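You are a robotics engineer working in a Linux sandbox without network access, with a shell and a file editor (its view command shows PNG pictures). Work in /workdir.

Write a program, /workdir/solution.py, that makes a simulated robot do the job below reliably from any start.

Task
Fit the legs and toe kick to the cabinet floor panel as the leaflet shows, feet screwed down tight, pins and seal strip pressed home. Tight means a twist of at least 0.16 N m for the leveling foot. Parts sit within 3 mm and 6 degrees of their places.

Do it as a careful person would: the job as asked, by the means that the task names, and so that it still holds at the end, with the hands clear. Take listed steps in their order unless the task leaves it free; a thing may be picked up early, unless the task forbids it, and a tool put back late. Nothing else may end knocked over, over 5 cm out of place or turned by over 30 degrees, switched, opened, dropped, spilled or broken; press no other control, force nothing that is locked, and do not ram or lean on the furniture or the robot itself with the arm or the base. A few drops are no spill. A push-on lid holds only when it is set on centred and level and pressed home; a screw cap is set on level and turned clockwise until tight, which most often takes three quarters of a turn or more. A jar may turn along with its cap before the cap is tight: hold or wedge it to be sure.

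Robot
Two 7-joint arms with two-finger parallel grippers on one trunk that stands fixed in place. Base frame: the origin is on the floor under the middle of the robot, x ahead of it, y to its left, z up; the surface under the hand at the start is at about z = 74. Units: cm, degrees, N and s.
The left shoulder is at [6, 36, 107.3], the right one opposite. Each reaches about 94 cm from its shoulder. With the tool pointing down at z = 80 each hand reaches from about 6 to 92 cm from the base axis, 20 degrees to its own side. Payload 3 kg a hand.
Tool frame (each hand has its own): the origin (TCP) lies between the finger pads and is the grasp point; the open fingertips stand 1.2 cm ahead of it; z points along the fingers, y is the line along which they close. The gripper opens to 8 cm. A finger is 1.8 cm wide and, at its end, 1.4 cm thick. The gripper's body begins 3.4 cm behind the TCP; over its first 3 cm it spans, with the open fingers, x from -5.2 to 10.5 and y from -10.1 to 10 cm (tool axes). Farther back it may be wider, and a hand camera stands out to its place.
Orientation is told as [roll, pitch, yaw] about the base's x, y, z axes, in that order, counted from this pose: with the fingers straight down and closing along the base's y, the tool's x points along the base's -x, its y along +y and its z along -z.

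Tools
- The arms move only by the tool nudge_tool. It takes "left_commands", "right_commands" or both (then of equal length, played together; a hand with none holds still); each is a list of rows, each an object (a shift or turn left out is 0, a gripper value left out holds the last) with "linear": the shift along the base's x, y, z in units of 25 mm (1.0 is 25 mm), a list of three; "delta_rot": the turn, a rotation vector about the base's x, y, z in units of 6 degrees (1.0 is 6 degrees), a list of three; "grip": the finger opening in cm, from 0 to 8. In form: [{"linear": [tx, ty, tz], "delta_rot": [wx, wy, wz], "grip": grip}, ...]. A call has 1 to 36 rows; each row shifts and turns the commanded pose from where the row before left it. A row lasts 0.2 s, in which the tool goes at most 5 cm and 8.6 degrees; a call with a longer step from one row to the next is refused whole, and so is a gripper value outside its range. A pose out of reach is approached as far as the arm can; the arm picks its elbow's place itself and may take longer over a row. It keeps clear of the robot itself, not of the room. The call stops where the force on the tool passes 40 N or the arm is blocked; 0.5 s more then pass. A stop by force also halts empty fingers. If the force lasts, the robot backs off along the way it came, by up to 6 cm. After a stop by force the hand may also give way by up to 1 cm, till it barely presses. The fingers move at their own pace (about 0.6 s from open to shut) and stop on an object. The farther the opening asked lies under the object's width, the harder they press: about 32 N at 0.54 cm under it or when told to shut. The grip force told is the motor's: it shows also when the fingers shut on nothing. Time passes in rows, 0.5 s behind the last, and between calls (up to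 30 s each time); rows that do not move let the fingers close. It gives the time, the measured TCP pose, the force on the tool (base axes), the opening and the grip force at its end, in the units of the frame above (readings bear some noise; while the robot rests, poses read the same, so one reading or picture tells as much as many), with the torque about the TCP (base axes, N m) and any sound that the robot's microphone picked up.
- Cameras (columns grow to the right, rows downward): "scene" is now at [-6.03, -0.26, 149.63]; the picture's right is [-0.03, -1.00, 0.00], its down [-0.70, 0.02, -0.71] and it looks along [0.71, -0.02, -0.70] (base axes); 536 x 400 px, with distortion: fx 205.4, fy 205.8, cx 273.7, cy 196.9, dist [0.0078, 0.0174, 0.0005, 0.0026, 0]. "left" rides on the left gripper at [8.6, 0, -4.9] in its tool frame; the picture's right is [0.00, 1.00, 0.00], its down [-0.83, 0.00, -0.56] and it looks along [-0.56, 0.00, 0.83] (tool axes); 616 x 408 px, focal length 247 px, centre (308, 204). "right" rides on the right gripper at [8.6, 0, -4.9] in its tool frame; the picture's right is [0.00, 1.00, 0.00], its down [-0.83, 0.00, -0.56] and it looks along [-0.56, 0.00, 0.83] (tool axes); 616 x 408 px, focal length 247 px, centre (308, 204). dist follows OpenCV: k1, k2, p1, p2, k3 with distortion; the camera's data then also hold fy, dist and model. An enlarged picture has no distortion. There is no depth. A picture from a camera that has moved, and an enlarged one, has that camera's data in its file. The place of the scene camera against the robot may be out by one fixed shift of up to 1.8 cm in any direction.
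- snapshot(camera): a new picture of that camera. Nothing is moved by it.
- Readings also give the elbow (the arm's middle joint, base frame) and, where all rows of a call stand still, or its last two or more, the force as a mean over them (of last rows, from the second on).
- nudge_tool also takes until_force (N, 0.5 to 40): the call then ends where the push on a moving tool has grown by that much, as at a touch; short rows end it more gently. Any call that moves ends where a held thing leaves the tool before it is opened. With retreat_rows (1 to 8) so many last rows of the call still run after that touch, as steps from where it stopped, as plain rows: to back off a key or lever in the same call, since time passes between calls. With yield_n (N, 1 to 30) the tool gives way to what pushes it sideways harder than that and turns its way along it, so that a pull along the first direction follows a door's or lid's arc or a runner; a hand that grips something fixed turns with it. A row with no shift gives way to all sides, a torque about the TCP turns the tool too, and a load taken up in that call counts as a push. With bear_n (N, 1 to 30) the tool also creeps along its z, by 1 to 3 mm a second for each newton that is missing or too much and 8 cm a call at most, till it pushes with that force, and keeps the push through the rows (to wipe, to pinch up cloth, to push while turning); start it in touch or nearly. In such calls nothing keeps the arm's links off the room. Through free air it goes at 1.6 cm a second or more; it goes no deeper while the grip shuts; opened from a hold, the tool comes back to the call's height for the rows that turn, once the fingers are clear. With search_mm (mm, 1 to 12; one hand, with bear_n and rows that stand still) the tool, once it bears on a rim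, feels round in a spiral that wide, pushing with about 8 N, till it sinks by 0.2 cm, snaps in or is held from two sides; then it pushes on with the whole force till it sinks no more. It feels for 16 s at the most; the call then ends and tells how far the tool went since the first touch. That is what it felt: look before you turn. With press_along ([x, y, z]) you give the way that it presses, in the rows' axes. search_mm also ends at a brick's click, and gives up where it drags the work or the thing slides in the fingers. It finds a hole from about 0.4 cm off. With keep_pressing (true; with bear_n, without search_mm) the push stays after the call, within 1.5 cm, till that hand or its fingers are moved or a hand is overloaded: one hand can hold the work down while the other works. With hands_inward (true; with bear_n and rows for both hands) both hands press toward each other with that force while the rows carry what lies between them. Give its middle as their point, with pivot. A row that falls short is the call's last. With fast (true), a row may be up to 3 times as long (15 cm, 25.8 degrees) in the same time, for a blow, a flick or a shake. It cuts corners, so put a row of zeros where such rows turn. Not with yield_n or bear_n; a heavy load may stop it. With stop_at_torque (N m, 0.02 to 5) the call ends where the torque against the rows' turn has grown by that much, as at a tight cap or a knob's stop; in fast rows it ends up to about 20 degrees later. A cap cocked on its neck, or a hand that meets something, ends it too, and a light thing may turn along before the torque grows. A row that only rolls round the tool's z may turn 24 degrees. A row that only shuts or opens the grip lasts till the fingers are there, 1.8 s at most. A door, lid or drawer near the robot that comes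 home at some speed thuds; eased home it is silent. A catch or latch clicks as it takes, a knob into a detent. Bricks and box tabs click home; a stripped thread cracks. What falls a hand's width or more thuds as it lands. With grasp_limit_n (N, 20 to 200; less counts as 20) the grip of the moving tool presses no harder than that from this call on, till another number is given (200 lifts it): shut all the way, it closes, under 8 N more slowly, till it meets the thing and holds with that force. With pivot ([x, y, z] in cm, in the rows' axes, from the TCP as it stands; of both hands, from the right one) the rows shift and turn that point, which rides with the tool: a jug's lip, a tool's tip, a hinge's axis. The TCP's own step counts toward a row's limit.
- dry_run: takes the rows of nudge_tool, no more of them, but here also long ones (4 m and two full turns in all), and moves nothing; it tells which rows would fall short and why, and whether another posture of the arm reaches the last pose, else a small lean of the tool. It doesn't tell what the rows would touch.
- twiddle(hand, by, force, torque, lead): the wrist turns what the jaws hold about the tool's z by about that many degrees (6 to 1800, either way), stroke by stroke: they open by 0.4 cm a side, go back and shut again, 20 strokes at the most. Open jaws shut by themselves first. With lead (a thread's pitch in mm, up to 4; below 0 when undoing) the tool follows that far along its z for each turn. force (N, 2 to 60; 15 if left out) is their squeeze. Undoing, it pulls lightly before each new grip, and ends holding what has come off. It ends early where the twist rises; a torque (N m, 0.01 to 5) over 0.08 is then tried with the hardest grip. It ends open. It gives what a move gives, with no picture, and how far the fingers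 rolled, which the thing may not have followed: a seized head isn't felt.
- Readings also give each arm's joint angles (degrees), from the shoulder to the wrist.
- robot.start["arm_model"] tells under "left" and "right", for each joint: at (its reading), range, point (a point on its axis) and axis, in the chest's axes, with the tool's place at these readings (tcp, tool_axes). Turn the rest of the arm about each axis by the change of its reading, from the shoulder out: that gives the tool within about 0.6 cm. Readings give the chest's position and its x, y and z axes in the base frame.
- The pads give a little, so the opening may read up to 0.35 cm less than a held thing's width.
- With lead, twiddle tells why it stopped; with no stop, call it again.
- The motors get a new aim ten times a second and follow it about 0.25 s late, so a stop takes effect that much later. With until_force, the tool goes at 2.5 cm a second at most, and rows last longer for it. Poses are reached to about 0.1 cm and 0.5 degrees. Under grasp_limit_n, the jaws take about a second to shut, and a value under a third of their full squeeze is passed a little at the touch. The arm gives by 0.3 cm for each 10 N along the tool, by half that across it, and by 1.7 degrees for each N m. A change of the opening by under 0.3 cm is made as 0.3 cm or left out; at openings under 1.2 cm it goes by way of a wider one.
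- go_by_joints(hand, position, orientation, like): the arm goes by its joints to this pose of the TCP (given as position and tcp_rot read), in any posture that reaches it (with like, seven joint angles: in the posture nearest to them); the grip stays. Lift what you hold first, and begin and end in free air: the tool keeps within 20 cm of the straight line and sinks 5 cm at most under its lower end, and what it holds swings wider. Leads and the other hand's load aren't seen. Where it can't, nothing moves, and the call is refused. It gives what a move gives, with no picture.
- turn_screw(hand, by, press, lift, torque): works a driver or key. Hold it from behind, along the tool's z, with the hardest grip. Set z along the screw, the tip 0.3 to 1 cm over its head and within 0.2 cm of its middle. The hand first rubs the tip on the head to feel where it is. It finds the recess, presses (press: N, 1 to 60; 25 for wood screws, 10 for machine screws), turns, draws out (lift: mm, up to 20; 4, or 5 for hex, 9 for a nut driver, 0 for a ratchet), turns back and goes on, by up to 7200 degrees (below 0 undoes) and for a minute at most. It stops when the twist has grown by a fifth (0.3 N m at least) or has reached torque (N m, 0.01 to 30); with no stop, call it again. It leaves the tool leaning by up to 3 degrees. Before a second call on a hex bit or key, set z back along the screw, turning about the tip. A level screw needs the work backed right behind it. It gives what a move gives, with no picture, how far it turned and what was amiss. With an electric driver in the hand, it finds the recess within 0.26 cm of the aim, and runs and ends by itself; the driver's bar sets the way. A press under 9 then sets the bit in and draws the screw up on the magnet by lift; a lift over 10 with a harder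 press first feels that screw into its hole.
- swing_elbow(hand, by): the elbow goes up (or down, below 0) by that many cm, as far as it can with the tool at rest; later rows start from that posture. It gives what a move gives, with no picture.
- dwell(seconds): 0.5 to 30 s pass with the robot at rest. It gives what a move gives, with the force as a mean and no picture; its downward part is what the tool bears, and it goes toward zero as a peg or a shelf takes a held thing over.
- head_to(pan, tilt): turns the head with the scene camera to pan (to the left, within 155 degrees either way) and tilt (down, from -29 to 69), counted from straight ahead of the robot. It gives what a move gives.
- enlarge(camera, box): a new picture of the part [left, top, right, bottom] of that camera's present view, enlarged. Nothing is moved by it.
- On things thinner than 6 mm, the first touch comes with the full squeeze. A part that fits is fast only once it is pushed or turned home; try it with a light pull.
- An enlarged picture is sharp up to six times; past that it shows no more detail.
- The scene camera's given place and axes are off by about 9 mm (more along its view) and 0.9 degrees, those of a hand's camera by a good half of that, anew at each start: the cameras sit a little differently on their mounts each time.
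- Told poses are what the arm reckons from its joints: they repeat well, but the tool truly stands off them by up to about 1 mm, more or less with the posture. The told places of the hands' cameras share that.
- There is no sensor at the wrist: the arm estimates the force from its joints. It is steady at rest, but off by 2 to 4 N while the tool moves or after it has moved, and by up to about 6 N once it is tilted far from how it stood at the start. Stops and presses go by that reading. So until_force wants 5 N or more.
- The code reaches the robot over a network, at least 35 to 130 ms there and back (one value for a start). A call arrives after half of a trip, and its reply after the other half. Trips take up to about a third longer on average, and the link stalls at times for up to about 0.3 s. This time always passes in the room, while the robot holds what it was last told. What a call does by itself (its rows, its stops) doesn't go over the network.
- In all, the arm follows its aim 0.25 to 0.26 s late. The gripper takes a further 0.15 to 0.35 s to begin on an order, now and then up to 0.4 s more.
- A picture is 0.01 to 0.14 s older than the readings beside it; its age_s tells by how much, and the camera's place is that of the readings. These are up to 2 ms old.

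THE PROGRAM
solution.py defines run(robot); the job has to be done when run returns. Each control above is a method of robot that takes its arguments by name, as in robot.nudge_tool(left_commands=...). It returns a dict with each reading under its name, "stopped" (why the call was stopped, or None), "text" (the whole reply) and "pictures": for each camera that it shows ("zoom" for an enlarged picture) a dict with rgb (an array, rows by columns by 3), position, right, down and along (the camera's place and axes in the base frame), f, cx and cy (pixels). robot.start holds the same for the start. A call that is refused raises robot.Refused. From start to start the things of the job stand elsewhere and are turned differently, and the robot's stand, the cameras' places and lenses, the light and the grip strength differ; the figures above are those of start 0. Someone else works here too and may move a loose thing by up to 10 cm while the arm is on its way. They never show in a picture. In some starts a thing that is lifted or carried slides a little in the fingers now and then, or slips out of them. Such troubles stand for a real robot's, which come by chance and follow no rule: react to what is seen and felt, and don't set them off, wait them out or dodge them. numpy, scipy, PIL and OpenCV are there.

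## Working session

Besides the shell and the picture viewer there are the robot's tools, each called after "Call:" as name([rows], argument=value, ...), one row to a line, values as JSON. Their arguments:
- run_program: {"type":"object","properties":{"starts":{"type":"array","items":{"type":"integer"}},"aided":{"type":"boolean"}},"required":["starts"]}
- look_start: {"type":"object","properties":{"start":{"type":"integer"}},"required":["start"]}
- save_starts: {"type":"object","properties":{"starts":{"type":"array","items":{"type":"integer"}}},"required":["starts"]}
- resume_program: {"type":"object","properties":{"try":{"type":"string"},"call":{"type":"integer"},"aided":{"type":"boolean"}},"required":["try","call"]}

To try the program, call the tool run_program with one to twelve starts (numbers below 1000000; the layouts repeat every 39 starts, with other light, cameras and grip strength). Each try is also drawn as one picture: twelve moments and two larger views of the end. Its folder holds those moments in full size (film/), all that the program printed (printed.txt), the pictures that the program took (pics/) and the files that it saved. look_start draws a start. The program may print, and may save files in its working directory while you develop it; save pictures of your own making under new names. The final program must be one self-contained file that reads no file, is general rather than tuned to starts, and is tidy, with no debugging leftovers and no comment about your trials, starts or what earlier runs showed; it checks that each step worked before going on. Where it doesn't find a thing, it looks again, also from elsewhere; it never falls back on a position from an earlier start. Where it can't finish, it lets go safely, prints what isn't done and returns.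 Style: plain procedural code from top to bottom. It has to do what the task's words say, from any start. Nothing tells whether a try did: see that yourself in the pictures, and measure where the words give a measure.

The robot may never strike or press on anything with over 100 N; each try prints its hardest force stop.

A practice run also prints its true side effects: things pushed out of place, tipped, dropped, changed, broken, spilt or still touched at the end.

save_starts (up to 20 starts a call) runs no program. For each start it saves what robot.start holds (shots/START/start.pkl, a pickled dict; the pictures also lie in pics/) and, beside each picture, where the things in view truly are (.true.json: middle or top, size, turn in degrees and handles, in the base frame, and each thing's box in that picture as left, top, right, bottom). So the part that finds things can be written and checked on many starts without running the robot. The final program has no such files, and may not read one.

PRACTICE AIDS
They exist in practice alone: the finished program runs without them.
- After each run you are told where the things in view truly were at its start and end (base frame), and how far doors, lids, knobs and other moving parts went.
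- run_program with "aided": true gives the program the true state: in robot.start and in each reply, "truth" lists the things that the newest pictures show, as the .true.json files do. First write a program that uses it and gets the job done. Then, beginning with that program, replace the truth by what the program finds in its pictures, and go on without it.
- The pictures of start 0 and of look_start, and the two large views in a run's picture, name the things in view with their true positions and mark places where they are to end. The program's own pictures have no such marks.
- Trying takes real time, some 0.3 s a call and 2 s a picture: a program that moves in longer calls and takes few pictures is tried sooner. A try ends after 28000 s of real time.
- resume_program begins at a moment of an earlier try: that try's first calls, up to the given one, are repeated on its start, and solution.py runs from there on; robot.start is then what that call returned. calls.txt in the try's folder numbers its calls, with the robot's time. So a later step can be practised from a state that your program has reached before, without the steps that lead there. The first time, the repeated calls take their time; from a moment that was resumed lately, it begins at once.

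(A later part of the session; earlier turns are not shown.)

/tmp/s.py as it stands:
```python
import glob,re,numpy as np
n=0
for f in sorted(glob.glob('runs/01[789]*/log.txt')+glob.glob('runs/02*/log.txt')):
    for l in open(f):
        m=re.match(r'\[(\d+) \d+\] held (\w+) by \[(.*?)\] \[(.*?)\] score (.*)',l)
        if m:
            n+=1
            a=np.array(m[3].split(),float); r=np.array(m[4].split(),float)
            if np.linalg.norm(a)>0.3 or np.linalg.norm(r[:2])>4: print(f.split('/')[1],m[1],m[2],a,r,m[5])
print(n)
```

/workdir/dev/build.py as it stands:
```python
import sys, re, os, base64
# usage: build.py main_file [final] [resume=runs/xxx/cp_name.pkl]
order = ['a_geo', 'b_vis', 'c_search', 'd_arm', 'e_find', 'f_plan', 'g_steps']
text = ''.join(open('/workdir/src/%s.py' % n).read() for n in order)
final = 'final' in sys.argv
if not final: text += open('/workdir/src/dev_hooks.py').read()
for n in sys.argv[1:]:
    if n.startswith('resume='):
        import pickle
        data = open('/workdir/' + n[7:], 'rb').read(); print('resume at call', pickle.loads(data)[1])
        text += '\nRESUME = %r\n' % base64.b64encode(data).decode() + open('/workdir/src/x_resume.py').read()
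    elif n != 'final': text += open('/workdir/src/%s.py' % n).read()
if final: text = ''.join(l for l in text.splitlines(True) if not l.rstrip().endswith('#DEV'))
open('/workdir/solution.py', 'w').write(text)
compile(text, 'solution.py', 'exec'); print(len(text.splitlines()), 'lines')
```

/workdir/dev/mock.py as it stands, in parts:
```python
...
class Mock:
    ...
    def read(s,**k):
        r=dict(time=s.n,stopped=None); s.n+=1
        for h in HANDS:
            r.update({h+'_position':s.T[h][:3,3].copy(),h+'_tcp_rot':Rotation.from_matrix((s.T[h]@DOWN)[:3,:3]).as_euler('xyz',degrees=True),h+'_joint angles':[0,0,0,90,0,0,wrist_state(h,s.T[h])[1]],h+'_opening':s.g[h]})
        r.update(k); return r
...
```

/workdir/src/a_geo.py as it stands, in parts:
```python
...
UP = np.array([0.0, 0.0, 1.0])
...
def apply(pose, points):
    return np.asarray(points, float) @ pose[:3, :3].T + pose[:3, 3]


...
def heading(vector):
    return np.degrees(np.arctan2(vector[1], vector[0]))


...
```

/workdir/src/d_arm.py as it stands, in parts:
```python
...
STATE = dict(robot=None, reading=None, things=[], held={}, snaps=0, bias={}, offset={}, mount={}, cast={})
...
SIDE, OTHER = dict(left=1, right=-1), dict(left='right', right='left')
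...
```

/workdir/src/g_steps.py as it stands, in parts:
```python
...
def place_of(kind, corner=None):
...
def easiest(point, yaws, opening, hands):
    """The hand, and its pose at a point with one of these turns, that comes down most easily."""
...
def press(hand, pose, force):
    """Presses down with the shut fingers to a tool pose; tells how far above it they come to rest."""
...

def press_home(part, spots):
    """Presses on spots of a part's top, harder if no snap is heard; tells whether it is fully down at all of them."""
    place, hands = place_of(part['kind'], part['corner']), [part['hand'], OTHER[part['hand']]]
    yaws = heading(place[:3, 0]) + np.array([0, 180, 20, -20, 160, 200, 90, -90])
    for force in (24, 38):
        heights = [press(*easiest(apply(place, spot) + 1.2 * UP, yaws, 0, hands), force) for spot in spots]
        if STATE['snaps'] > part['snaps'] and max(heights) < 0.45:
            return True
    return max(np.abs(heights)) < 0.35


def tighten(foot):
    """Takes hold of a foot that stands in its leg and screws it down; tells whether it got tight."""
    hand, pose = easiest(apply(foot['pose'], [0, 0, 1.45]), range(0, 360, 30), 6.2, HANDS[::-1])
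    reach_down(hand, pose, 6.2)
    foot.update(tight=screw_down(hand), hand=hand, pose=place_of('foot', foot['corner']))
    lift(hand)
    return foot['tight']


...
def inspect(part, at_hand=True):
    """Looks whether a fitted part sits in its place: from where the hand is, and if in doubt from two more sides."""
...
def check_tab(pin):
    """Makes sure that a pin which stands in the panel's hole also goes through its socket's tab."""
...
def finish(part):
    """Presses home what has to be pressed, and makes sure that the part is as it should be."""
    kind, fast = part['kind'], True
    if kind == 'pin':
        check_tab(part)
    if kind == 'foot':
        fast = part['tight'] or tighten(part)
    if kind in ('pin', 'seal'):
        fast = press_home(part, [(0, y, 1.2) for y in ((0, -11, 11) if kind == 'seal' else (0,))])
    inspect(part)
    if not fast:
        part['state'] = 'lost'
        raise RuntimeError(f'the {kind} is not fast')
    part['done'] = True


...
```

```bash
cd /workdir; for r in 024_start130 024_start26; do echo == $r; awk '/CHECKPOINT boardNone_0/{p=1} p' runs/$r/log.txt | cut -c1-230 | grep -v "view " | tail -75; done | cut -c1-210 | head -170
```

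```text
== 024_start130
[441 1320]     . r 20  [ 67.76 -26.41  88.1 ] [ 0.2  0.1 -2.4] F [0.1 0.9 0. ] g 0.0 27.9 q [ 41  33 -34 109  26  46  -5] {'stopped': 'stopped in row 5 (right hand): the held thing left the tool'}
[441 1320] TROUBLE the seal slipped out of the fingers
[442 1321]     . r 2  [ 67.76 -26.37  93.04] [ 0.2  0.1 -2.4] F [ 0.3  0.5 -0.9] g 0.0 28.0 q [ 42  28 -37 109  21  51  -2] 
[442 1321] CHECKPOINT sealNone_1 call 442
[443 1322]     . r 2  [ 65.41 -26.51  91.76] [0.2 0.  0. ] F [-0.1  0.8 -0.2] g 8.0 0.2 q [ 44  25 -36 115  20  47  -4] 
[445 1325]     . r 14  [ 70.13 -29.14  92.43] [-0.1 10.1 75.2] F [-1.   0.2 -0.1] g 8.0 0.1 q [ 31  31 -26 101   4  55 -70] 
[447 1330]     . r 20  [ 67.22 -22.31  91.79] [ -0.1   0.2 -50.2] F [0.5 0.5 0.7] g 8.0 0.1 q [ 53  32 -44 108  29  52  44] 
[448 1330] refit work by [-0.091 -0.002 -0.069] [-0.   0.   0.2] score 0.553
[448 1330] stage one [('[ 70.11 -26.84  74.02] yaw 89.1 lean 1.0', 0.78), ('[ 67.19 -26.8   74.05] yaw 89.1 lean 1.0', 0.61)]
[448 1330] search seal 28 [('[ 70.11 -26.85  74.02] yaw 89.1 lean 1.1', 0.78)]
[448 1330] found again seal [ 70.11 -26.85  74.02] yaw 89.1 lean 1.1 0.777 ('toe kick clip', [70.7, -11.4, 79.7], -90.0, 0, [78.0, 81.4])
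[448 1330] choose seal right cost 1.788 [ 67.1 -26.8  76.  179.1  -1.1   0.2   0. ] [74.3  2.8 85.1 89.5  0.  -0.   0. ] open 3.5 at [0.   3.   1.95]
[449 1368]     . r 36  [ 67.22 -26.6   81.47] [  1.3  -0.3 179.1] F [0.7 0.7 1.5] g 3.52 0.2 q [  16   34   -7  111    5   36 -173] 
[450 1368]     . r 1  [ 67.21 -26.63  80.51] [  1.3  -0.3 179.1] F [ 1.3 -0.1  0.8] g 3.52 0.1 q [  16   35   -7  110    5   35 -173] 
[451 1368] refit seal by [-0.106  0.017  0.09 ] [ 0.3 -0.6  0. ] score 0.678
[452 1370]     . r 3 {'until_force': 12} [ 67.01 -26.79  77.67] [  0.8   0.1 179.2] F [-0.9  0.7  0.1] g 3.52 0.0 q [  14   38   -6  110    5   31 -174] 
[453 1372]     . r 4 {'until_force': 10} [ 66.95 -26.72  75.94] [  0.9   0.1 179.2] F [-0.4  0.3  0.4] g 3.52 0.0 q [  14   41   -5  110    5   30 -173] 
[454 1373]     . r 1  [ 66.95 -26.72  75.95] [  0.9   0.1 179.2] F [-0.1  0.3  0.1] g 2.1 35.7 q [  14   41   -5  110    5   30 -173] 
[455 1374]     . r 4  [ 67.   -26.75  78.42] [  0.9   0.  179.2] F [-1.7  1.2  0.2] g 2.1 36.3 q [  15   38   -6  111    6   32 -174] 
[456 1379]     . r 20  [74.22  2.79 86.88] [-0.3 -0.3 89.9] F [-0.4  0.1  0.7] g 2.1 35.7 q [ 38  60 -16  55  15  66 -66] 
[457 1382]     . l 13  [63.38 16.88 96.6 ] [  0.  -22.1 -45.2] F [-1.3  0.5  1. ] g 8.0 0.1 q [ -7  12  26 128  14  22 -40] 
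[459 1385]     . l 11  [73.54 21.59 96.06] [ -0.1 -23.9 -90. ] F [0.8 0.  0.1] g 8.0 0.0 q [-20  34  32  95   8  52 -87] 
[460 1385] held seal by [ 0.164 -0.032  0.072] [ 1.2 -0.6 -0.2] score 0.661
[460 1385] refit work by [0.076 0.022 0.05 ] [ 0.  -0.  -0.1] score 0.598
[460 1385] in place board None [ 0.09  0.04 -0.06] yaw 0.0 lean 0.3 score 0.768 ('toe kick board', [74.0, -0.2, 79.9], -91.0, 0, [75.8, 84.1])
[461 1392]     . r 1 {'until_force': 14} [74.43  3.01 86.62] [ 1.3  0.6 89.4] F [-0.4  0.7  0. ] g 2.1 35.6 q [ 37  64 -16  49  15  70 -65] 
[461 1392] seal 1.4 [0.012 0.032 1.494] [-0.3  0.   0. ]
[462 1393]     . r 2 {'until_force': 14} [74.43  2.91 86.17] [ 1.3  0.6 89.4] F [0.  0.5 0.4] g 2.1 36.6 q [ 37  64 -15  49  15  70 -65] 
[462 1393] seal 1.1 [ 0.012 -0.068  1.044] [-0.3  0.   0. ]
[463 1396]     . r 10 {'until_force': 14} [74.47  3.09 85.29] [ 1.   0.2 89.4] F [-0.9 -0.4  8.7] g 2.1 36.3 q [ 37  65 -15  49  15  68 -65] 
[463 1396] seal -0.4 [0.052 0.112 0.164] [ 0.1 -0.3  0. ]
[464 1398]     . r 1  [74.47  3.08 85.29] [ 1.   0.2 89.4] F [-0.6  0.1  1.1] g 3.0 0.0 q [ 37  65 -15  49  15  68 -65] 
[465 1399]     . r 5  [74.39  3.04 89.22] [ 1.5  0.6 89.4] F [ 0.7 -0.1 -0.7] g 3.0 0.1 q [ 37  62 -15  48  14  73 -64] 
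[466 1404]     . l 19  [ 48.02  37.96 103.04] [-0.1 -0.2  0. ] F [ 0.7 -0.3 -0.3] g 8.0 0.0 q [-27 -21  24 145  10  54 -11] 
[467 1405]     . r 1  [74.41  3.05 89.24] [ 1.5  0.6 89.4] F [-0.2  0.2 -0.1] g 0.0 27.2 q [ 37  62 -15  47  14  73 -64] 
[468 1406]     . r 2  [74.44 -0.23 88.13] [-0.1  0.  89.5] F [-0.5 -0.1  2.6] g 0.0 27.9 q [ 37  56 -15  62  14  64 -68] 
[469 1407]     . r 4 {'until_force': 10} [74.44 -0.22 86.59] [-0.1  0.  89.5] F [-0.9  1.   1.1] g 0.0 28.2 q [ 37  57 -15  62  14  63 -68] 
[470 1410]     . r 14 {'until_force': 24} [74.51 -0.17 85.86] [-0.2 -0.1 89.5] F [-4.  -2.3 18.1] g 0.0 28.0 q [ 36  58 -15  62  14  62 -68] 
[470 1410] pressed 24 0.263
[471 1411]     . r 1  [74.28 -0.32 86.8 ] [ 0.   0.  89.5] F [-0.4  0.6 -0.4] g 0.0 28.0 q [ 36  56 -14  63  14  62 -68] 
[472 1414]     . r 12  [ 74.41 -11.13  88.19] [ 0.3  0.  19.7] F [-0.1  0.  -0.5] g 0.0 27.3 q [ 40  48 -28  80  24  58 -12] 
[473 1415]     . r 4 {'until_force': 10} [ 74.32 -11.28  86.6 ] [ 0.2  0.  19.9] F [-0.2  1.4  0.9] g 0.0 28.3 q [ 41  50 -29  80  26  57 -13] 
[474 1419]     . r 14 {'until_force': 24} [ 74.47 -11.27  85.78] [ 0.4 -0.2 19.9] F [-4.8 -3.7 19.6] g 0.0 27.9 q [ 40  50 -28  80  26  56 -14] 
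[474 1419] pressed 24 0.183
[475 1420]     . r 1  [ 74.17 -11.14  86.92] [-0.4  0.4 19.4] F [-0.5 -0.9  0.1] g 0.0 27.7 q [ 41  49 -29  80  25  57 -12] 
[476 1424]     . r 20  [ 47.94 -38.02 103.02] [ 0.1 -0.2  0.2] F [ 0.   0.1 -0.5] g 0.0 27.6 q [ 42 -26 -43 145 -21  56  14] 
[477 1426]     . l 1  [ 48.04  37.92 103.02] [-0.1 -0.2 -0.1] F [0.2 0.3 0.1] g 0.0 25.7 q [-27 -21  24 145  10  54 -11] 
[478 1430]     . l 20  [74.49 10.78 88.07] [ 0.1  0.3 -0.4] F [-1.2 -0.4 -0.4] g 0.0 25.3 q [ -2  50  30  79 -26  59  33] 
[479 1431]     . l 3 {'until_force': 10} [74.51 10.79 86.54] [ 0.1  0.3 -0.4] F [-0.9  0.2  0.1] g 0.0 25.9 q [ -1  51  30  79 -27  58  33] 
[480 1434]     . l 14 {'until_force': 24} [74.68 10.76 85.87] [-0.2  0.1 -0.3] F [-2.9  2.1 19.4] g 0.0 25.7 q [ -1  52  29  78 -27  57  33] 
[480 1434] pressed 24 0.282
[481 1435]     . l 1  [74.42 10.78 86.82] [ 0.3  0.1 -0.3] F [ 0.7  0.7 -0.4] g 0.0 25.8 q [ -1  50  29  79 -26  58  33] 
[482 1440]     . l 20  [ 47.97  37.89 103.09] [ 0.1 -0.1  0.1] F [ 0.8  0.1 -0.5] g 0.0 26.1 q [-30 -21  27 145  12  54 -12] 
[483 1445]     . r 23  [74.49 -0.23 88.12] [ 0.1  0.  19.1] F [ 0.2  0.5 -0.6] g 0.0 27.6 q [ 43  58 -27  61  25  66  -2] 
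[484 1446]     . r 4 {'until_force': 10} [74.4  -0.22 86.67] [ 0.1  0.  19.1] F [0.  0.3 1.5] g 0.0 28.4 q [ 43  59 -26  62  25  64  -2] 
[485 1450]     . r 17 {'until_force': 38} [74.56 -0.18 85.79] [ 0.3 -0.3 19. ] F [-4.  -2.2 28. ] g 0.0 28.0 q [ 42  60 -26  61  25  64  -2] {'heard': 'snap'}
[485 1450] pressed 38 0.193
[486 1451]     . r 1  [74.24 -0.26 86.35] [-0.4  0.2 19.8] F [-1.7  0.3  1.2] g 0.0 27.8 q [ 43  59 -26  62  24  64  -2] 
[487 1453]     . r 7  [ 74.32 -11.25  88.13] [-0.2  0.  19.5] F [-0.5 -0.1  1.3] g 0.0 28.5 q [ 41  48 -29  80  25  58 -12] 
[488 1454]     . r 4 {'until_force': 10} [ 74.37 -11.24  86.63] [-0.2  0.1 19.5] F [0.7 1.2 0.4] g 0.0 27.9 q [ 41  50 -28  80  25  57 -12] 
[489 1458]     . r 17 {'until_force': 38} [ 74.54 -11.21  85.76] [ 0.1 -0.3 19.5] F [-5.  -4.3 29. ] g 0.0 27.6 q [ 40  50 -27  80  26  56 -13] 
[489 1458] pressed 38 0.163
[490 1459]     . r 1  [ 74.03 -11.17  86.4 ] [ 0.   0.4 19.5] F [1.4 0.1 0.8] g 0.0 28.2 q [ 42  50 -29  81  26  57 -13] 
[491 1464]     . r 20  [ 48.04 -38.01 103.  ] [-0.3 -0.4  0.1] F [ 0.6  0.9 -0.1] g 0.0 27.8 q [ 42 -26 -43 145 -21  56  14] 
[492 1468]     . l 20  [74.44 10.75 88.12] [ 0.2  0.2 -0.6] F [-1.1 -0.5  0.9] g 0.0 25.4 q [ -2  50  30  79 -27  59  33] 
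[493 1470]     . l 4 {'until_force': 10} [74.63 10.83 86.54] [ 0.2  0.3 -0.6] F [-0.1 -0.1  0.2] g 0.0 25.3 q [ -1  51  30  78 -27  58  33] 
[494 1474]     . l 16 {'until_force': 38} [74.67 10.81 85.82] [-0.1 -0.1 -0.7] F [-6.3  3.7 27.6] g 0.0 26.4 q [ -2  52  31  78 -29  57  34] 
[494 1474] pressed 38 0.232
[495 1474]     . l 1  [74.26 10.83 86.42] [ 0.1  0.1 -0.6] F [ 0.2 -0.1 -0.8] g 0.0 26.1 q [ -2  51  31  80 -28  57  34] 
[496 1478]     . l 16  [63.5  16.85 96.67] [  0.1 -21.8 -44.9] F [-0.4 -0.6  0.2] g 8.0 0.0 q [-42  22  59 127 -18  23 -17] 
[498 1481]     . l 11  [73.57 21.49 96.11] [ -0.3 -23.9 -90. ] F [0.2 0.8 0.1] g 8.0 0.1 q [-41  50  62  94 -23  55 -69] 
[499 1481] refit work by [0.052 0.05  0.084] [ 0. -0. -0.] score 0.617
[499 1481] in place seal None [-0.04  0.05  0.04] yaw -0.1 lean 0.3 score 0.71 ('toe kick board', [74.1, 0.0, 79.9], -91.0, 0, [75.8, 84.1])
[500 1492]     . l 19  [ 48.03  38.04 103.02] [ 0.1 -0.2  0. ] F [ 0.  -0.6 -0.8] g 8.0 0.0 q [-132   29  131  144  -25   58   17] 
[500 1492] real 2438.922 cpu 201.272 left []
== 024_start26
[448 1503] choose board right cost 0.422 [ 71.7 -20.6  82.  184.8   0.   -0.    0. ] [74.   0.3 83.2 90.5  0.  -0.   0. ] open 3.0 at [0.  0.  7.4]
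[449 1510]     . r 19  [ 71.67 -20.58  86.53] [   0.     0.1 -175.1] F [ 0.5 -1.8 -0.6] g 3.0 0.0 q [   3   37   11   98   -9   46 -166] 
[450 1510] refit board by [-0.329 -0.079 -0.056] [ 0.  -0.2 -0.2] score 0.803
[451 1512]     . r 4 {'until_force': 12} [ 71.31 -20.66  83.57] [   0.     0.2 -175.2] F [-0.3 -0.7  0.8] g 3.0 0.1 q [   4   39   10   99   -9   43 -166] 
[452 1514]     . r 4 {'until_force': 10} [ 71.3  -20.73  81.86] [  -0.1    0.2 -175.2] F [ 0.2 -1.2  1.5] g 3.0 0.0 q [   5   41    9   99   -9   41 -166] 
[453 1515]     . r 1  [ 71.31 -20.74  81.89] [  -0.1    0.2 -175.2] F [-0.7 -1.5  1.3] g 1.6 42.4 q [   4   41   10   99   -9   41 -166] 
[454 1516]     . r 4  [ 71.31 -20.72  84.41] [  -0.1    0.1 -175.2] F [ 0.9 -1.3 -3.8] g 1.6 42.6 q [   4   38   10   99   -9   44 -166] 
[455 1522]     . r 24  [74.83  0.36 86.02] [ 0.1  0.  90.7] F [ 0.4 -2.  -2.4] g 1.6 41.5 q [ 29  58  -2  60   1  63 -63] 
[456 1525]     . l 13  [63.15 17.43 96.57] [  0.  -21.8 -45. ] F [-0.4  1.3  1.4] g 8.01 0.0 q [ 63  15 -45 126  43  29 -60] 
[458 1528]     . l 11  [73.15 22.14 96.05] [  0.1 -24.1 -90.1] F [1.6 3.2 0.6] g 8.01 0.1 q [  35   34  -34   94   49   64 -110] 
[459 1528] held board by [ 0.344 -0.018 -0.095] [ 0.  -0.2 -0.4] score 0.72
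[459 1528] refit work by [ 0.077 -0.122  0.091] [0.  0.  0.5] score 0.563
[460 1533]     . r 2 {'until_force': 8} [74.69  0.71 85.77] [ 0.1  0.1 90.7] F [ 0.2 -1.6 -3. ] g 1.6 41.9 q [ 29  58  -1  59   1  63 -63] 
[460 1533] board 0.6 2.6 [0.597 0.055 2.635] [ 0.1  0.2 -0.1]
[461 1535]     . r 4 {'until_force': 8} [73.94  0.6  85.68] [ 0.1  0.1 90.7] F [ 1.2 -2.2 -3.6] g 1.6 42.1 q [ 29  56  -1  63   1  61 -63] 
[461 1535] board -0.15 2.5 [-0.153 -0.055  2.545] [ 0.1  0.2 -0.1]
[462 1536]     . r 6 {'until_force': 8} [73.93  0.66 84.37] [ 0.1  0.1 90.7] F [ 0.3 -2.1 -2.1] g 1.6 41.6 q [ 29  58  -1  63   1  60 -63] 
[462 1536] board -0.15 1.2 [-0.163  0.005  1.235] [ 0.1  0.2 -0.1]
[463 1538]     . r 6 {'until_force': 8} [74.09  0.71 83.07] [ 0.1  0.1 90.7] F [-0.4 -0.7  0.7] g 1.6 42.0 q [ 29  59  -1  62   1  59 -63] 
[463 1538] board 0 -0.15 [-0.003  0.055 -0.065] [ 0.1  0.2 -0.1]
[464 1540]     . r 1  [74.09  0.7  82.98] [ 0.1  0.1 90.7] F [-0.4 -1.4  0.3] g 2.49 0.0 q [ 29  59  -1  62   1  59 -63] 
[465 1541]     . r 5  [74.11  0.7  87.44] [ 0.1  0.1 90.7] F [-0.4 -1.5 -0.2] g 2.49 0.0 q [ 29  55  -1  62   1  63 -63] 
[466 1546]     . r 23  [ 48.03 -37.92 103.01] [ 0.1 -0.2 -0.1] F [-1.  -1.1 -0.1] g 2.49 0.0 q [ 16 -20 -18 146  -7  54   3] 
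[467 1549]     . l 11  [63.09 17.33 96.68] [ -0.2 -21.8 -45. ] F [0.3 2.7 1.2] g 8.01 0.0 q [ 63  15 -45 126  43  29 -60] 
[469 1552]     . l 11  [73.17 22.16 96.18] [  0.  -24.1 -90.1] F [0.6 2.6 0.7] g 8.01 0.0 q [  35   34  -34   94   49   64 -110] 
[470 1552] refit work by [-0.001 -0.014 -0.021] [0.  0.  0.1] score 0.588
[470 1552] in place board None [-0.03  0.02 -0.06] yaw -0.2 lean 0.1 score 0.764 ('toe kick board', [73.6, 0.3, 79.9], -89.0, 0, [75.8, 84.1])
[470 1552] CHECKPOINT sealNone_0 call 470
[470 1552] choose seal right cost 0.547 [ 71.3 -28.1  75.5  -0.6   0.   -0.    0. ] [74.1  0.3 84.7 90.9  0.  -0.   0. ] open 3.5 at [0.   0.   1.45]
[471 1565]     . l 19  [ 47.91  38.11 102.95] [ 0.  -0.2  0.2] F [0.9 2.1 0.8] g 8.01 0.1 q [ 38 -25 -39 145 -19  56  12] 
[472 1569]     . r 19  [ 71.36 -28.12  79.93] [ 0.1  0.2 -0.5] F [-0.7 -1.1  0. ] g 3.5 0.1 q [ 17  42 -11 101  12  39   0] 
[473 1569] refit seal by [-0.053  0.041  0.008] [-0. -0.  0.] score 0.729
[474 1571]     . r 3 {'until_force': 12} [ 71.31 -28.07  77.  ] [ 0.   0.2 -0.6] F [-0.3 -1.4  0.5] g 3.5 0.0 q [ 17  45 -11 100  13  36   0] 
[475 1572]     . r 4 {'until_force': 10} [ 71.24 -27.97  75.5 ] [ 0.1  0.2 -0.6] F [ 0.3 -2.8  0.6] g 3.5 0.0 q [ 17  47 -10  99  13  35  -1] 
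[476 1574]     . r 1  [ 71.23 -27.95  75.48] [ 0.   0.2 -0.6] F [ 0.4 -2.5  0.5] g 2.1 42.5 q [ 17  47 -10  99  13  35   0] 
[477 1575]     . r 4  [ 71.23 -27.98  78.02] [ 0.1  0.2 -0.6] F [ 0.2 -2.2 -2.1] g 2.1 41.9 q [ 17  44 -11 101  12  37   0] 
[478 1580]     . r 20  [74.15  0.27 86.46] [-0.4  0.1 90.8] F [ 0.3 -1.3 -0.5] g 2.1 41.8 q [ 24  55   6  64  -6  61 -60] 
[479 1583]     . l 13  [63.08 17.33 96.73] [  0.2 -21.9 -44.9] F [0.8 2.5 0.8] g 8.01 0.1 q [ 60  14 -42 127  41  28 -59] 
[481 1586]     . l 11  [73.16 22.15 96.13] [ -0.2 -24.1 -89.7] F [-0.7  2.9 -0.6] g 8.01 0.1 q [  33   34  -32   94   47   64 -109] 
[482 1586] held seal by [-0.018 -0.018 -0.053] [ 0.4 -0.2 -0.3] score 0.677
[482 1586] refit work by [-0.025  0.017  0.011] [0. 0. 0.] score 0.584
[482 1586] in place board None [-0.08  0.05  0.  ] yaw -0.3 lean 0.3 score 0.776 ('toe kick board', [73.6, 0.3, 79.9], -89.0, 0, [75.8, 84.1])
[483 1594]     . r 1 {'until_force': 14} [74.03  0.23 86.16] [ 0.2  0.1 90.8] F [ 0.8 -1.6  0.2] g 2.1 41.9 q [ 24  56   6  64  -6  61 -60] 
[483 1594] seal 1.4 [ 0.035 -0.065  1.463] [ 0.3 -0.2  0.3]
[484 1595]     . r 2 {'until_force': 14} [73.93  0.31 85.78] [ 0.2  0.1 90.8] F [-0.3 -1.8 -0.9] g 2.1 41.5 q [ 24  56   6  64  -6  61 -60] 
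[484 1595] seal 1.1 [-0.065  0.015  1.083] [ 0.3 -0.2  0.3]
[485 1598]     . r 10 {'until_force': 14} [74.16  0.35 84.83] [ 0.5  0.2 90.7] F [-2.6 -1.9  8.6] g 2.1 41.5 q [ 24  58   6  62  -6  61 -60] 
[485 1598] seal -0.4 [0.165 0.055 0.133] [0.2 0.1 0.2]
[486 1599]     . r 1  [74.15  0.34 84.84] [ 0.5  0.3 90.7] F [-0.4 -0.5  0. ] g 3.02 0.0 q [ 24  58   6  62  -6  61 -60] 
[487 1601]     . r 5  [74.03  0.37 88.8 ] [ 0.5  0.2 90.7] F [-0.3 -1.8 -0.9] g 3.02 0.0 q [ 24  54   7  62  -6  64 -60] 
[488 1606]     . l 19  [ 47.97  38.05 103.05] [0.  0.3 0.1] F [ 0.2  1.5 -0.7] g 8.01 0.0 q [ 36 -24 -37 145 -17  56  11] 
[489 1607]     . r 1  [74.08  0.39 88.76] [ 0.5  0.3 90.7] F [-0.5 -0.9 -0.2] g 0.0 31.4 q [ 24  54   7  62  -6  64 -60] 
[490 1608]     . r 2  [74.    0.34 88.14] [ 0.  -0.2 90.7] F [-0.4 -1.2  0.3] g 0.0 31.9 q [ 24  54   7  64  -6  62 -60] 
[491 1609]     . r 3 {'until_force': 10} [74.    0.34 86.71] [ 0.  -0.2 90.7] F [-0.4 -1.7  0.3] g 0.0 31.8 q [ 24  55   7  64  -6  61 -60] 
[492 1612]     . r 14 {'until_force': 24} [74.17  0.34 85.83] [-0.2 -0.3 90.7] F [-4.4 -4.4 16.7] g 0.0 31.7 q [ 24  56   7  63  -6  60 -60] {'heard': 'snap'}
[492 1612] pressed 24 0.155
[493 1613]     . r 1  [73.81  0.36 86.91] [ 0.   0.3 90.7] F [ 0.3 -3.1 -1.4] g 0.0 31.6 q [ 24  55   7  65  -6  61 -60] 
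[494 1616]     . r 12  [ 74.15 -10.61  88.19] [ 0.1 -0.3 20.9] F [ 0.6 -1.  -1. ] g 0.0 31.5 q [24 44 -5 82  5 54 -3] 
[495 1618]     . r 4 {'until_force': 10} [ 74.21 -10.64  86.65] [ 0.1 -0.2 21. ] F [-0.2 -2.8 -0.6] g 0.0 31.7 q [24 45 -5 82  5 53 -3] 
[496 1621]     . r 14 {'until_force': 24} [ 74.44 -10.59  85.81] [ 0.2 -0.5 21.1] F [-4.1 -5.2 16.4] g 0.0 31.7 q [24 46 -5 81  5 52 -3] 
[496 1621] pressed 24 0.135
[497 1622]     . r 1  [ 73.94 -10.64  87.13] [ 0.   0.5 20.6] F [-0.1 -2.3 -0.4] g 0.0 32.0 q [24 45 -5 82  4 54 -2] 
[498 1627]     . r 20  [ 48.03 -38.05 103.02] [0.1 0.1 0.1] F [ 0.3 -1.2  0.1] g 0.0 31.7 q [ 16 -20 -18 146  -8  54   3] 
[499 1628]     . l 1  [ 47.91  38.   103.03] [0.  0.1 0. ] F [-0.6  4.   0.7] g 0.0 33.1 q [ 35 -24 -37 145 -17  56  11] 
[500 1633]     . l 20  [73.91 11.38 88.16] [ 0.2 -0.2  1.1] F [0.5 2.8 1.9] g 0.0 32.8 q [ 40  46 -25  83  22  56  10] 
[501 1634]     . l 3 {'until_force': 10} [73.83 11.39 86.67] [ 0.2 -0.2  1.1] F [1.2 1.4 2.7] g 0.0 32.5 q [ 39  47 -25  83  22  54  10] 
[502 1638]     . l 14 {'until_force': 24} [73.98 11.41 85.82] [ 0.  -0.3  1.1] F [-2.6  4.6 21.2] g 0.0 32.2 q [ 39  48 -24  82  22  54  10] 
[502 1638] pressed 24 0.142
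[503 1638]     . l 1  [73.69 11.41 87.05] [0.2 0.4 0.7] F [1.2 1.6 0.4] g 0.0 32.3 q [ 39  47 -24  83  22  55  10] 
[504 1642]     . l 16  [63.11 17.41 96.76] [  0.1 -22.2 -44.9] F [2.2 2.1 2.5] g 7.98 0.1 q [ 34  11 -16 128  31  25 -52] 
[506 1645]     . l 11  [73.19 22.05 96.13] [ -0.1 -23.8 -90.2] F [-0.6  3.3  2.4] g 7.98 0.1 q [  15   30   -9   95   34   58 -103] 
[507 1645] refit work by [ 0.02  -0.022  0.015] [ 0.  0. -0.] score 0.608
[507 1645] in place seal None [ 0.08 -0.01 -0.02] yaw -179.7 lean 0.6 score 0.749 ('toe kick board', [73.7, 0.3, 79.9], -89.0, 0, [75.8, 84.1])
[508 1657]     . l 19  [ 47.95  38.07 102.98] [ 0.3 -0.3 -0.1] F [1.  3.  0.2] g 7.98 0.1 q [ 14 -20 -16 146  -7  53   3] 
[508 1657] real 2663.912 cpu 221.539 left []
```

```bash
cd /workdir; cat dev/off2.py; ls runs/024_start130 | head -20
```

```text
# offline: all sources + checkpoint + fake reading
import sys, glob, os, pickle
os.chdir('/tmp')
for n in ('a_geo','b_vis','c_search','d_arm','e_find','f_plan','g_steps','dev_hooks','h_main'):
    exec(compile(open('/workdir/src/%s.py'%n).read(), '/workdir/src/%s.py'%n, 'exec'), globals())
DEV['log']=sys.stdout; DEV['save']=False
def fake_reading():
    r=dict(time=0.0)
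    for h in HANDS:
        r.update({h+'_position':[48,38*SIDE[h],103], h+'_tcp_rot':[0,0,0], h+'_joint angles':[0]*7, h+'_opening':8.0, h+'_contact_force':[0,0,0], h+'_finger_force':0})
    return r
def load_cp(path):
    s,n=pickle.load(open('/workdir/runs/'+path,'rb')); STATE.update(s); STATE['reading']=fake_reading()
def loadv(run, n):
    d=pickle.load(open('/workdir/runs/%s/v%03d.pkl'%(run,n),'rb')); p=dict(d['picture']); p['rgb']=cv2.imdecode(p['rgb'],1)
    v=make_view(p,d['camera'],d['cast'],d['fingers']); v.update(raw=p['rgb'],tool=d['tool'],told=d['told'],truth=d['truth'],things=d['things']); return v
def overlay(v, items, size=420, label=''):
    us = [contour(MODELS[k], T, v) for k,T in items]
    allp = np.vstack([u[1] for u in us])
    if len(allp)==0: return np.zeros((size,size,3),np.uint8)
    c = (allp.min(0)+allp.max(0))/2; h = (allp.max(0)-allp.min(0)).max()/2*1.15+4
    s = size/(2*h); A = np.array([[s,0,size/2-s*c[0]],[0,s,size/2-s*c[1]]])
    im = cv2.warpAffine(v['raw'], A, (size,size), flags=cv2.INTER_CUBIC)
    im = (255*(im/255.)**0.6).astype(np.uint8)
    for P,uv,n,w,rim in us:
        for q,r in zip(uv,rim):
            cv2.circle(im, tuple(np.rint((A@[*q,1])*8).astype(int)), 8, (0,255,0) if r else (0,200,255), -1, cv2.LINE_AA, 3)
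    cv2.putText(im,label,(3,14),0,0.45,(255,0,255),1)
    return im
def tile(ims, cols, out='/tmp/m.png'):
    h = max(i.shape[0] for i in ims); w = max(i.shape[1] for i in ims)
    M = np.zeros((h*((len(ims)+cols-1)//cols), w*cols, 3), np.uint8)
    for k,i in enumerate(ims): M[k//cols*h:k//cols*h+i.shape[0], k%cols*w:k%cols*w+i.shape[1]] = i
    cv2.imwrite(out, M[...,::-1])
import re
def vid(run, call):
    for l in open('/workdir/runs/%s/log.txt'%run):
        m=re.match(r'\[(\d+) \d+\]\s+view (\d+)',l)
        if m and int(m[1])==call: return int(m[2])
calls.txt
cp_boardNone_0.pkl
cp_clip2_0.pkl
cp_clip3_0.pkl
cp_foot0_0.pkl
cp_foot1_0.pkl
cp_foot2_0.pkl
cp_foot2_1.pkl
cp_foot3_0.pkl
cp_leg0_0.pkl
cp_leg1_0.pkl
cp_leg2_0.pkl
cp_leg3_0.pkl
cp_pin0_0.pkl
cp_pin1_0.pkl
cp_pin2_0.pkl
cp_pin3_0.pkl
cp_sealNone_0.pkl
cp_sealNone_1.pkl
cp_socket0_0.pkl
```

```bash
cd /workdir; cp -r src dev/old/src_024; python3 - <<'E'
p='/workdir/src/g_steps.py'
s=open(p).read()
old=s[s.index('def press_home(part, spots):'):s.index('def tighten(foot):')]
new='''def press_home(part, spots, hand):
    """Presses on spots of a part's top, harder if no snap is heard; tells whether it is fully down at all of them."""
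    place, hands = place_of(part['kind'], part['corner']), [hand, OTHER[hand]]
    yaws = heading(place[:3, 0]) + np.array([0, 180, 20, -20, 160, 200, 90, -90])
    for force in (24, 38):
        heights = [press(*easiest(apply(place, spot) + 1.2 * UP, yaws, 0, hands), force) for spot in spots]
        if STATE['snaps'] > part['snaps'] and max(heights) < 0.45:
            return True
    return max(np.abs(heights)) < 0.35


'''
s=s.replace(old,new)
old=s[s.index("    kind, fast = part['kind'], True\n"):s.index("    inspect(part)\n    if not fast:")]
new='''    kind, fast = part['kind'], True
    if kind == 'pin':
        check_tab(part)
        fast = press_home(part, [(0, 0, 1.2)], part['hand'])
    if kind == 'foot':
        fast = part['tight'] or tighten(part)
    if kind == 'seal':
        # An arm also presses a little away from its shoulder: with both sharing the work, the board stays centred.
        fast = press_home(part, [(0, y, 1.2) for y in (0, 11, -11)], OTHER[part['hand']])
'''
s=s.replace(old,new)
open(p,'w').write(s)
E
python3 dev/build.py h_main; (time python3 dev/mock.py 1 0.05) 2>&1 | tail -8; cat src/a_geo.py | head -60
```

```text
1945 lines
the clip is not where it was
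the foot did not come to lie between the fingers
Done.
calls 339 s 22

real	0m22.766s
user	0m21.840s
sys	0m0.511s
"""Fits sockets, pins, legs, clips, feet, toe kick and seal strip to a cabinet floor panel.

Lengths are in cm, angles in degrees, poses are 4 x 4 matrices in the base frame.
Each part is a small solid model whose outline is fitted to the hand cameras' pictures.
"""
from itertools import product

import cv2
import numpy as np
from scipy.ndimage import gaussian_filter1d, map_coordinates, maximum_filter1d
from scipy.optimize import least_squares
from scipy.spatial import ConvexHull
from scipy.spatial.transform import Rotation
from scipy.special import expit
import pickle, time, os  #DEV

HANDS = ('left', 'right')
TABLE = 74.0
UP = np.array([0.0, 0.0, 1.0])
inv = np.linalg.inv
norm = np.linalg.norm


# ---------------------------------------------------------------- poses

def shift(x=0.0, y=0.0, z=0.0):
    pose = np.eye(4)
    pose[:3, 3] = x, y, z
    return pose


def turn(x=0.0, y=0.0, z=0.0):
    """The pose for a rotation vector."""
    pose = np.eye(4)
    pose[:3, :3] = Rotation.from_rotvec([x, y, z], degrees=True).as_matrix()
    return pose


def rotation_of(pose):
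    return Rotation.from_matrix(pose[:3, :3]).as_rotvec(degrees=True)


def apply(pose, points):
    return np.asarray(points, float) @ pose[:3, :3].T + pose[:3, 3]


def apply_each(poses, points):
    return points @ poses[..., :3, :3].swapaxes(-1, -2) + poses[..., None, :3, 3]


def wrap(angle, period=360.0):
    return (angle + period / 2) % period - period / 2


def heading(vector):
    return np.degrees(np.arctan2(vector[1], vector[0]))


def lean_of(pose):
    return np.degrees(np.arccos(np.clip(pose[2, 2], -1, 1)))
```

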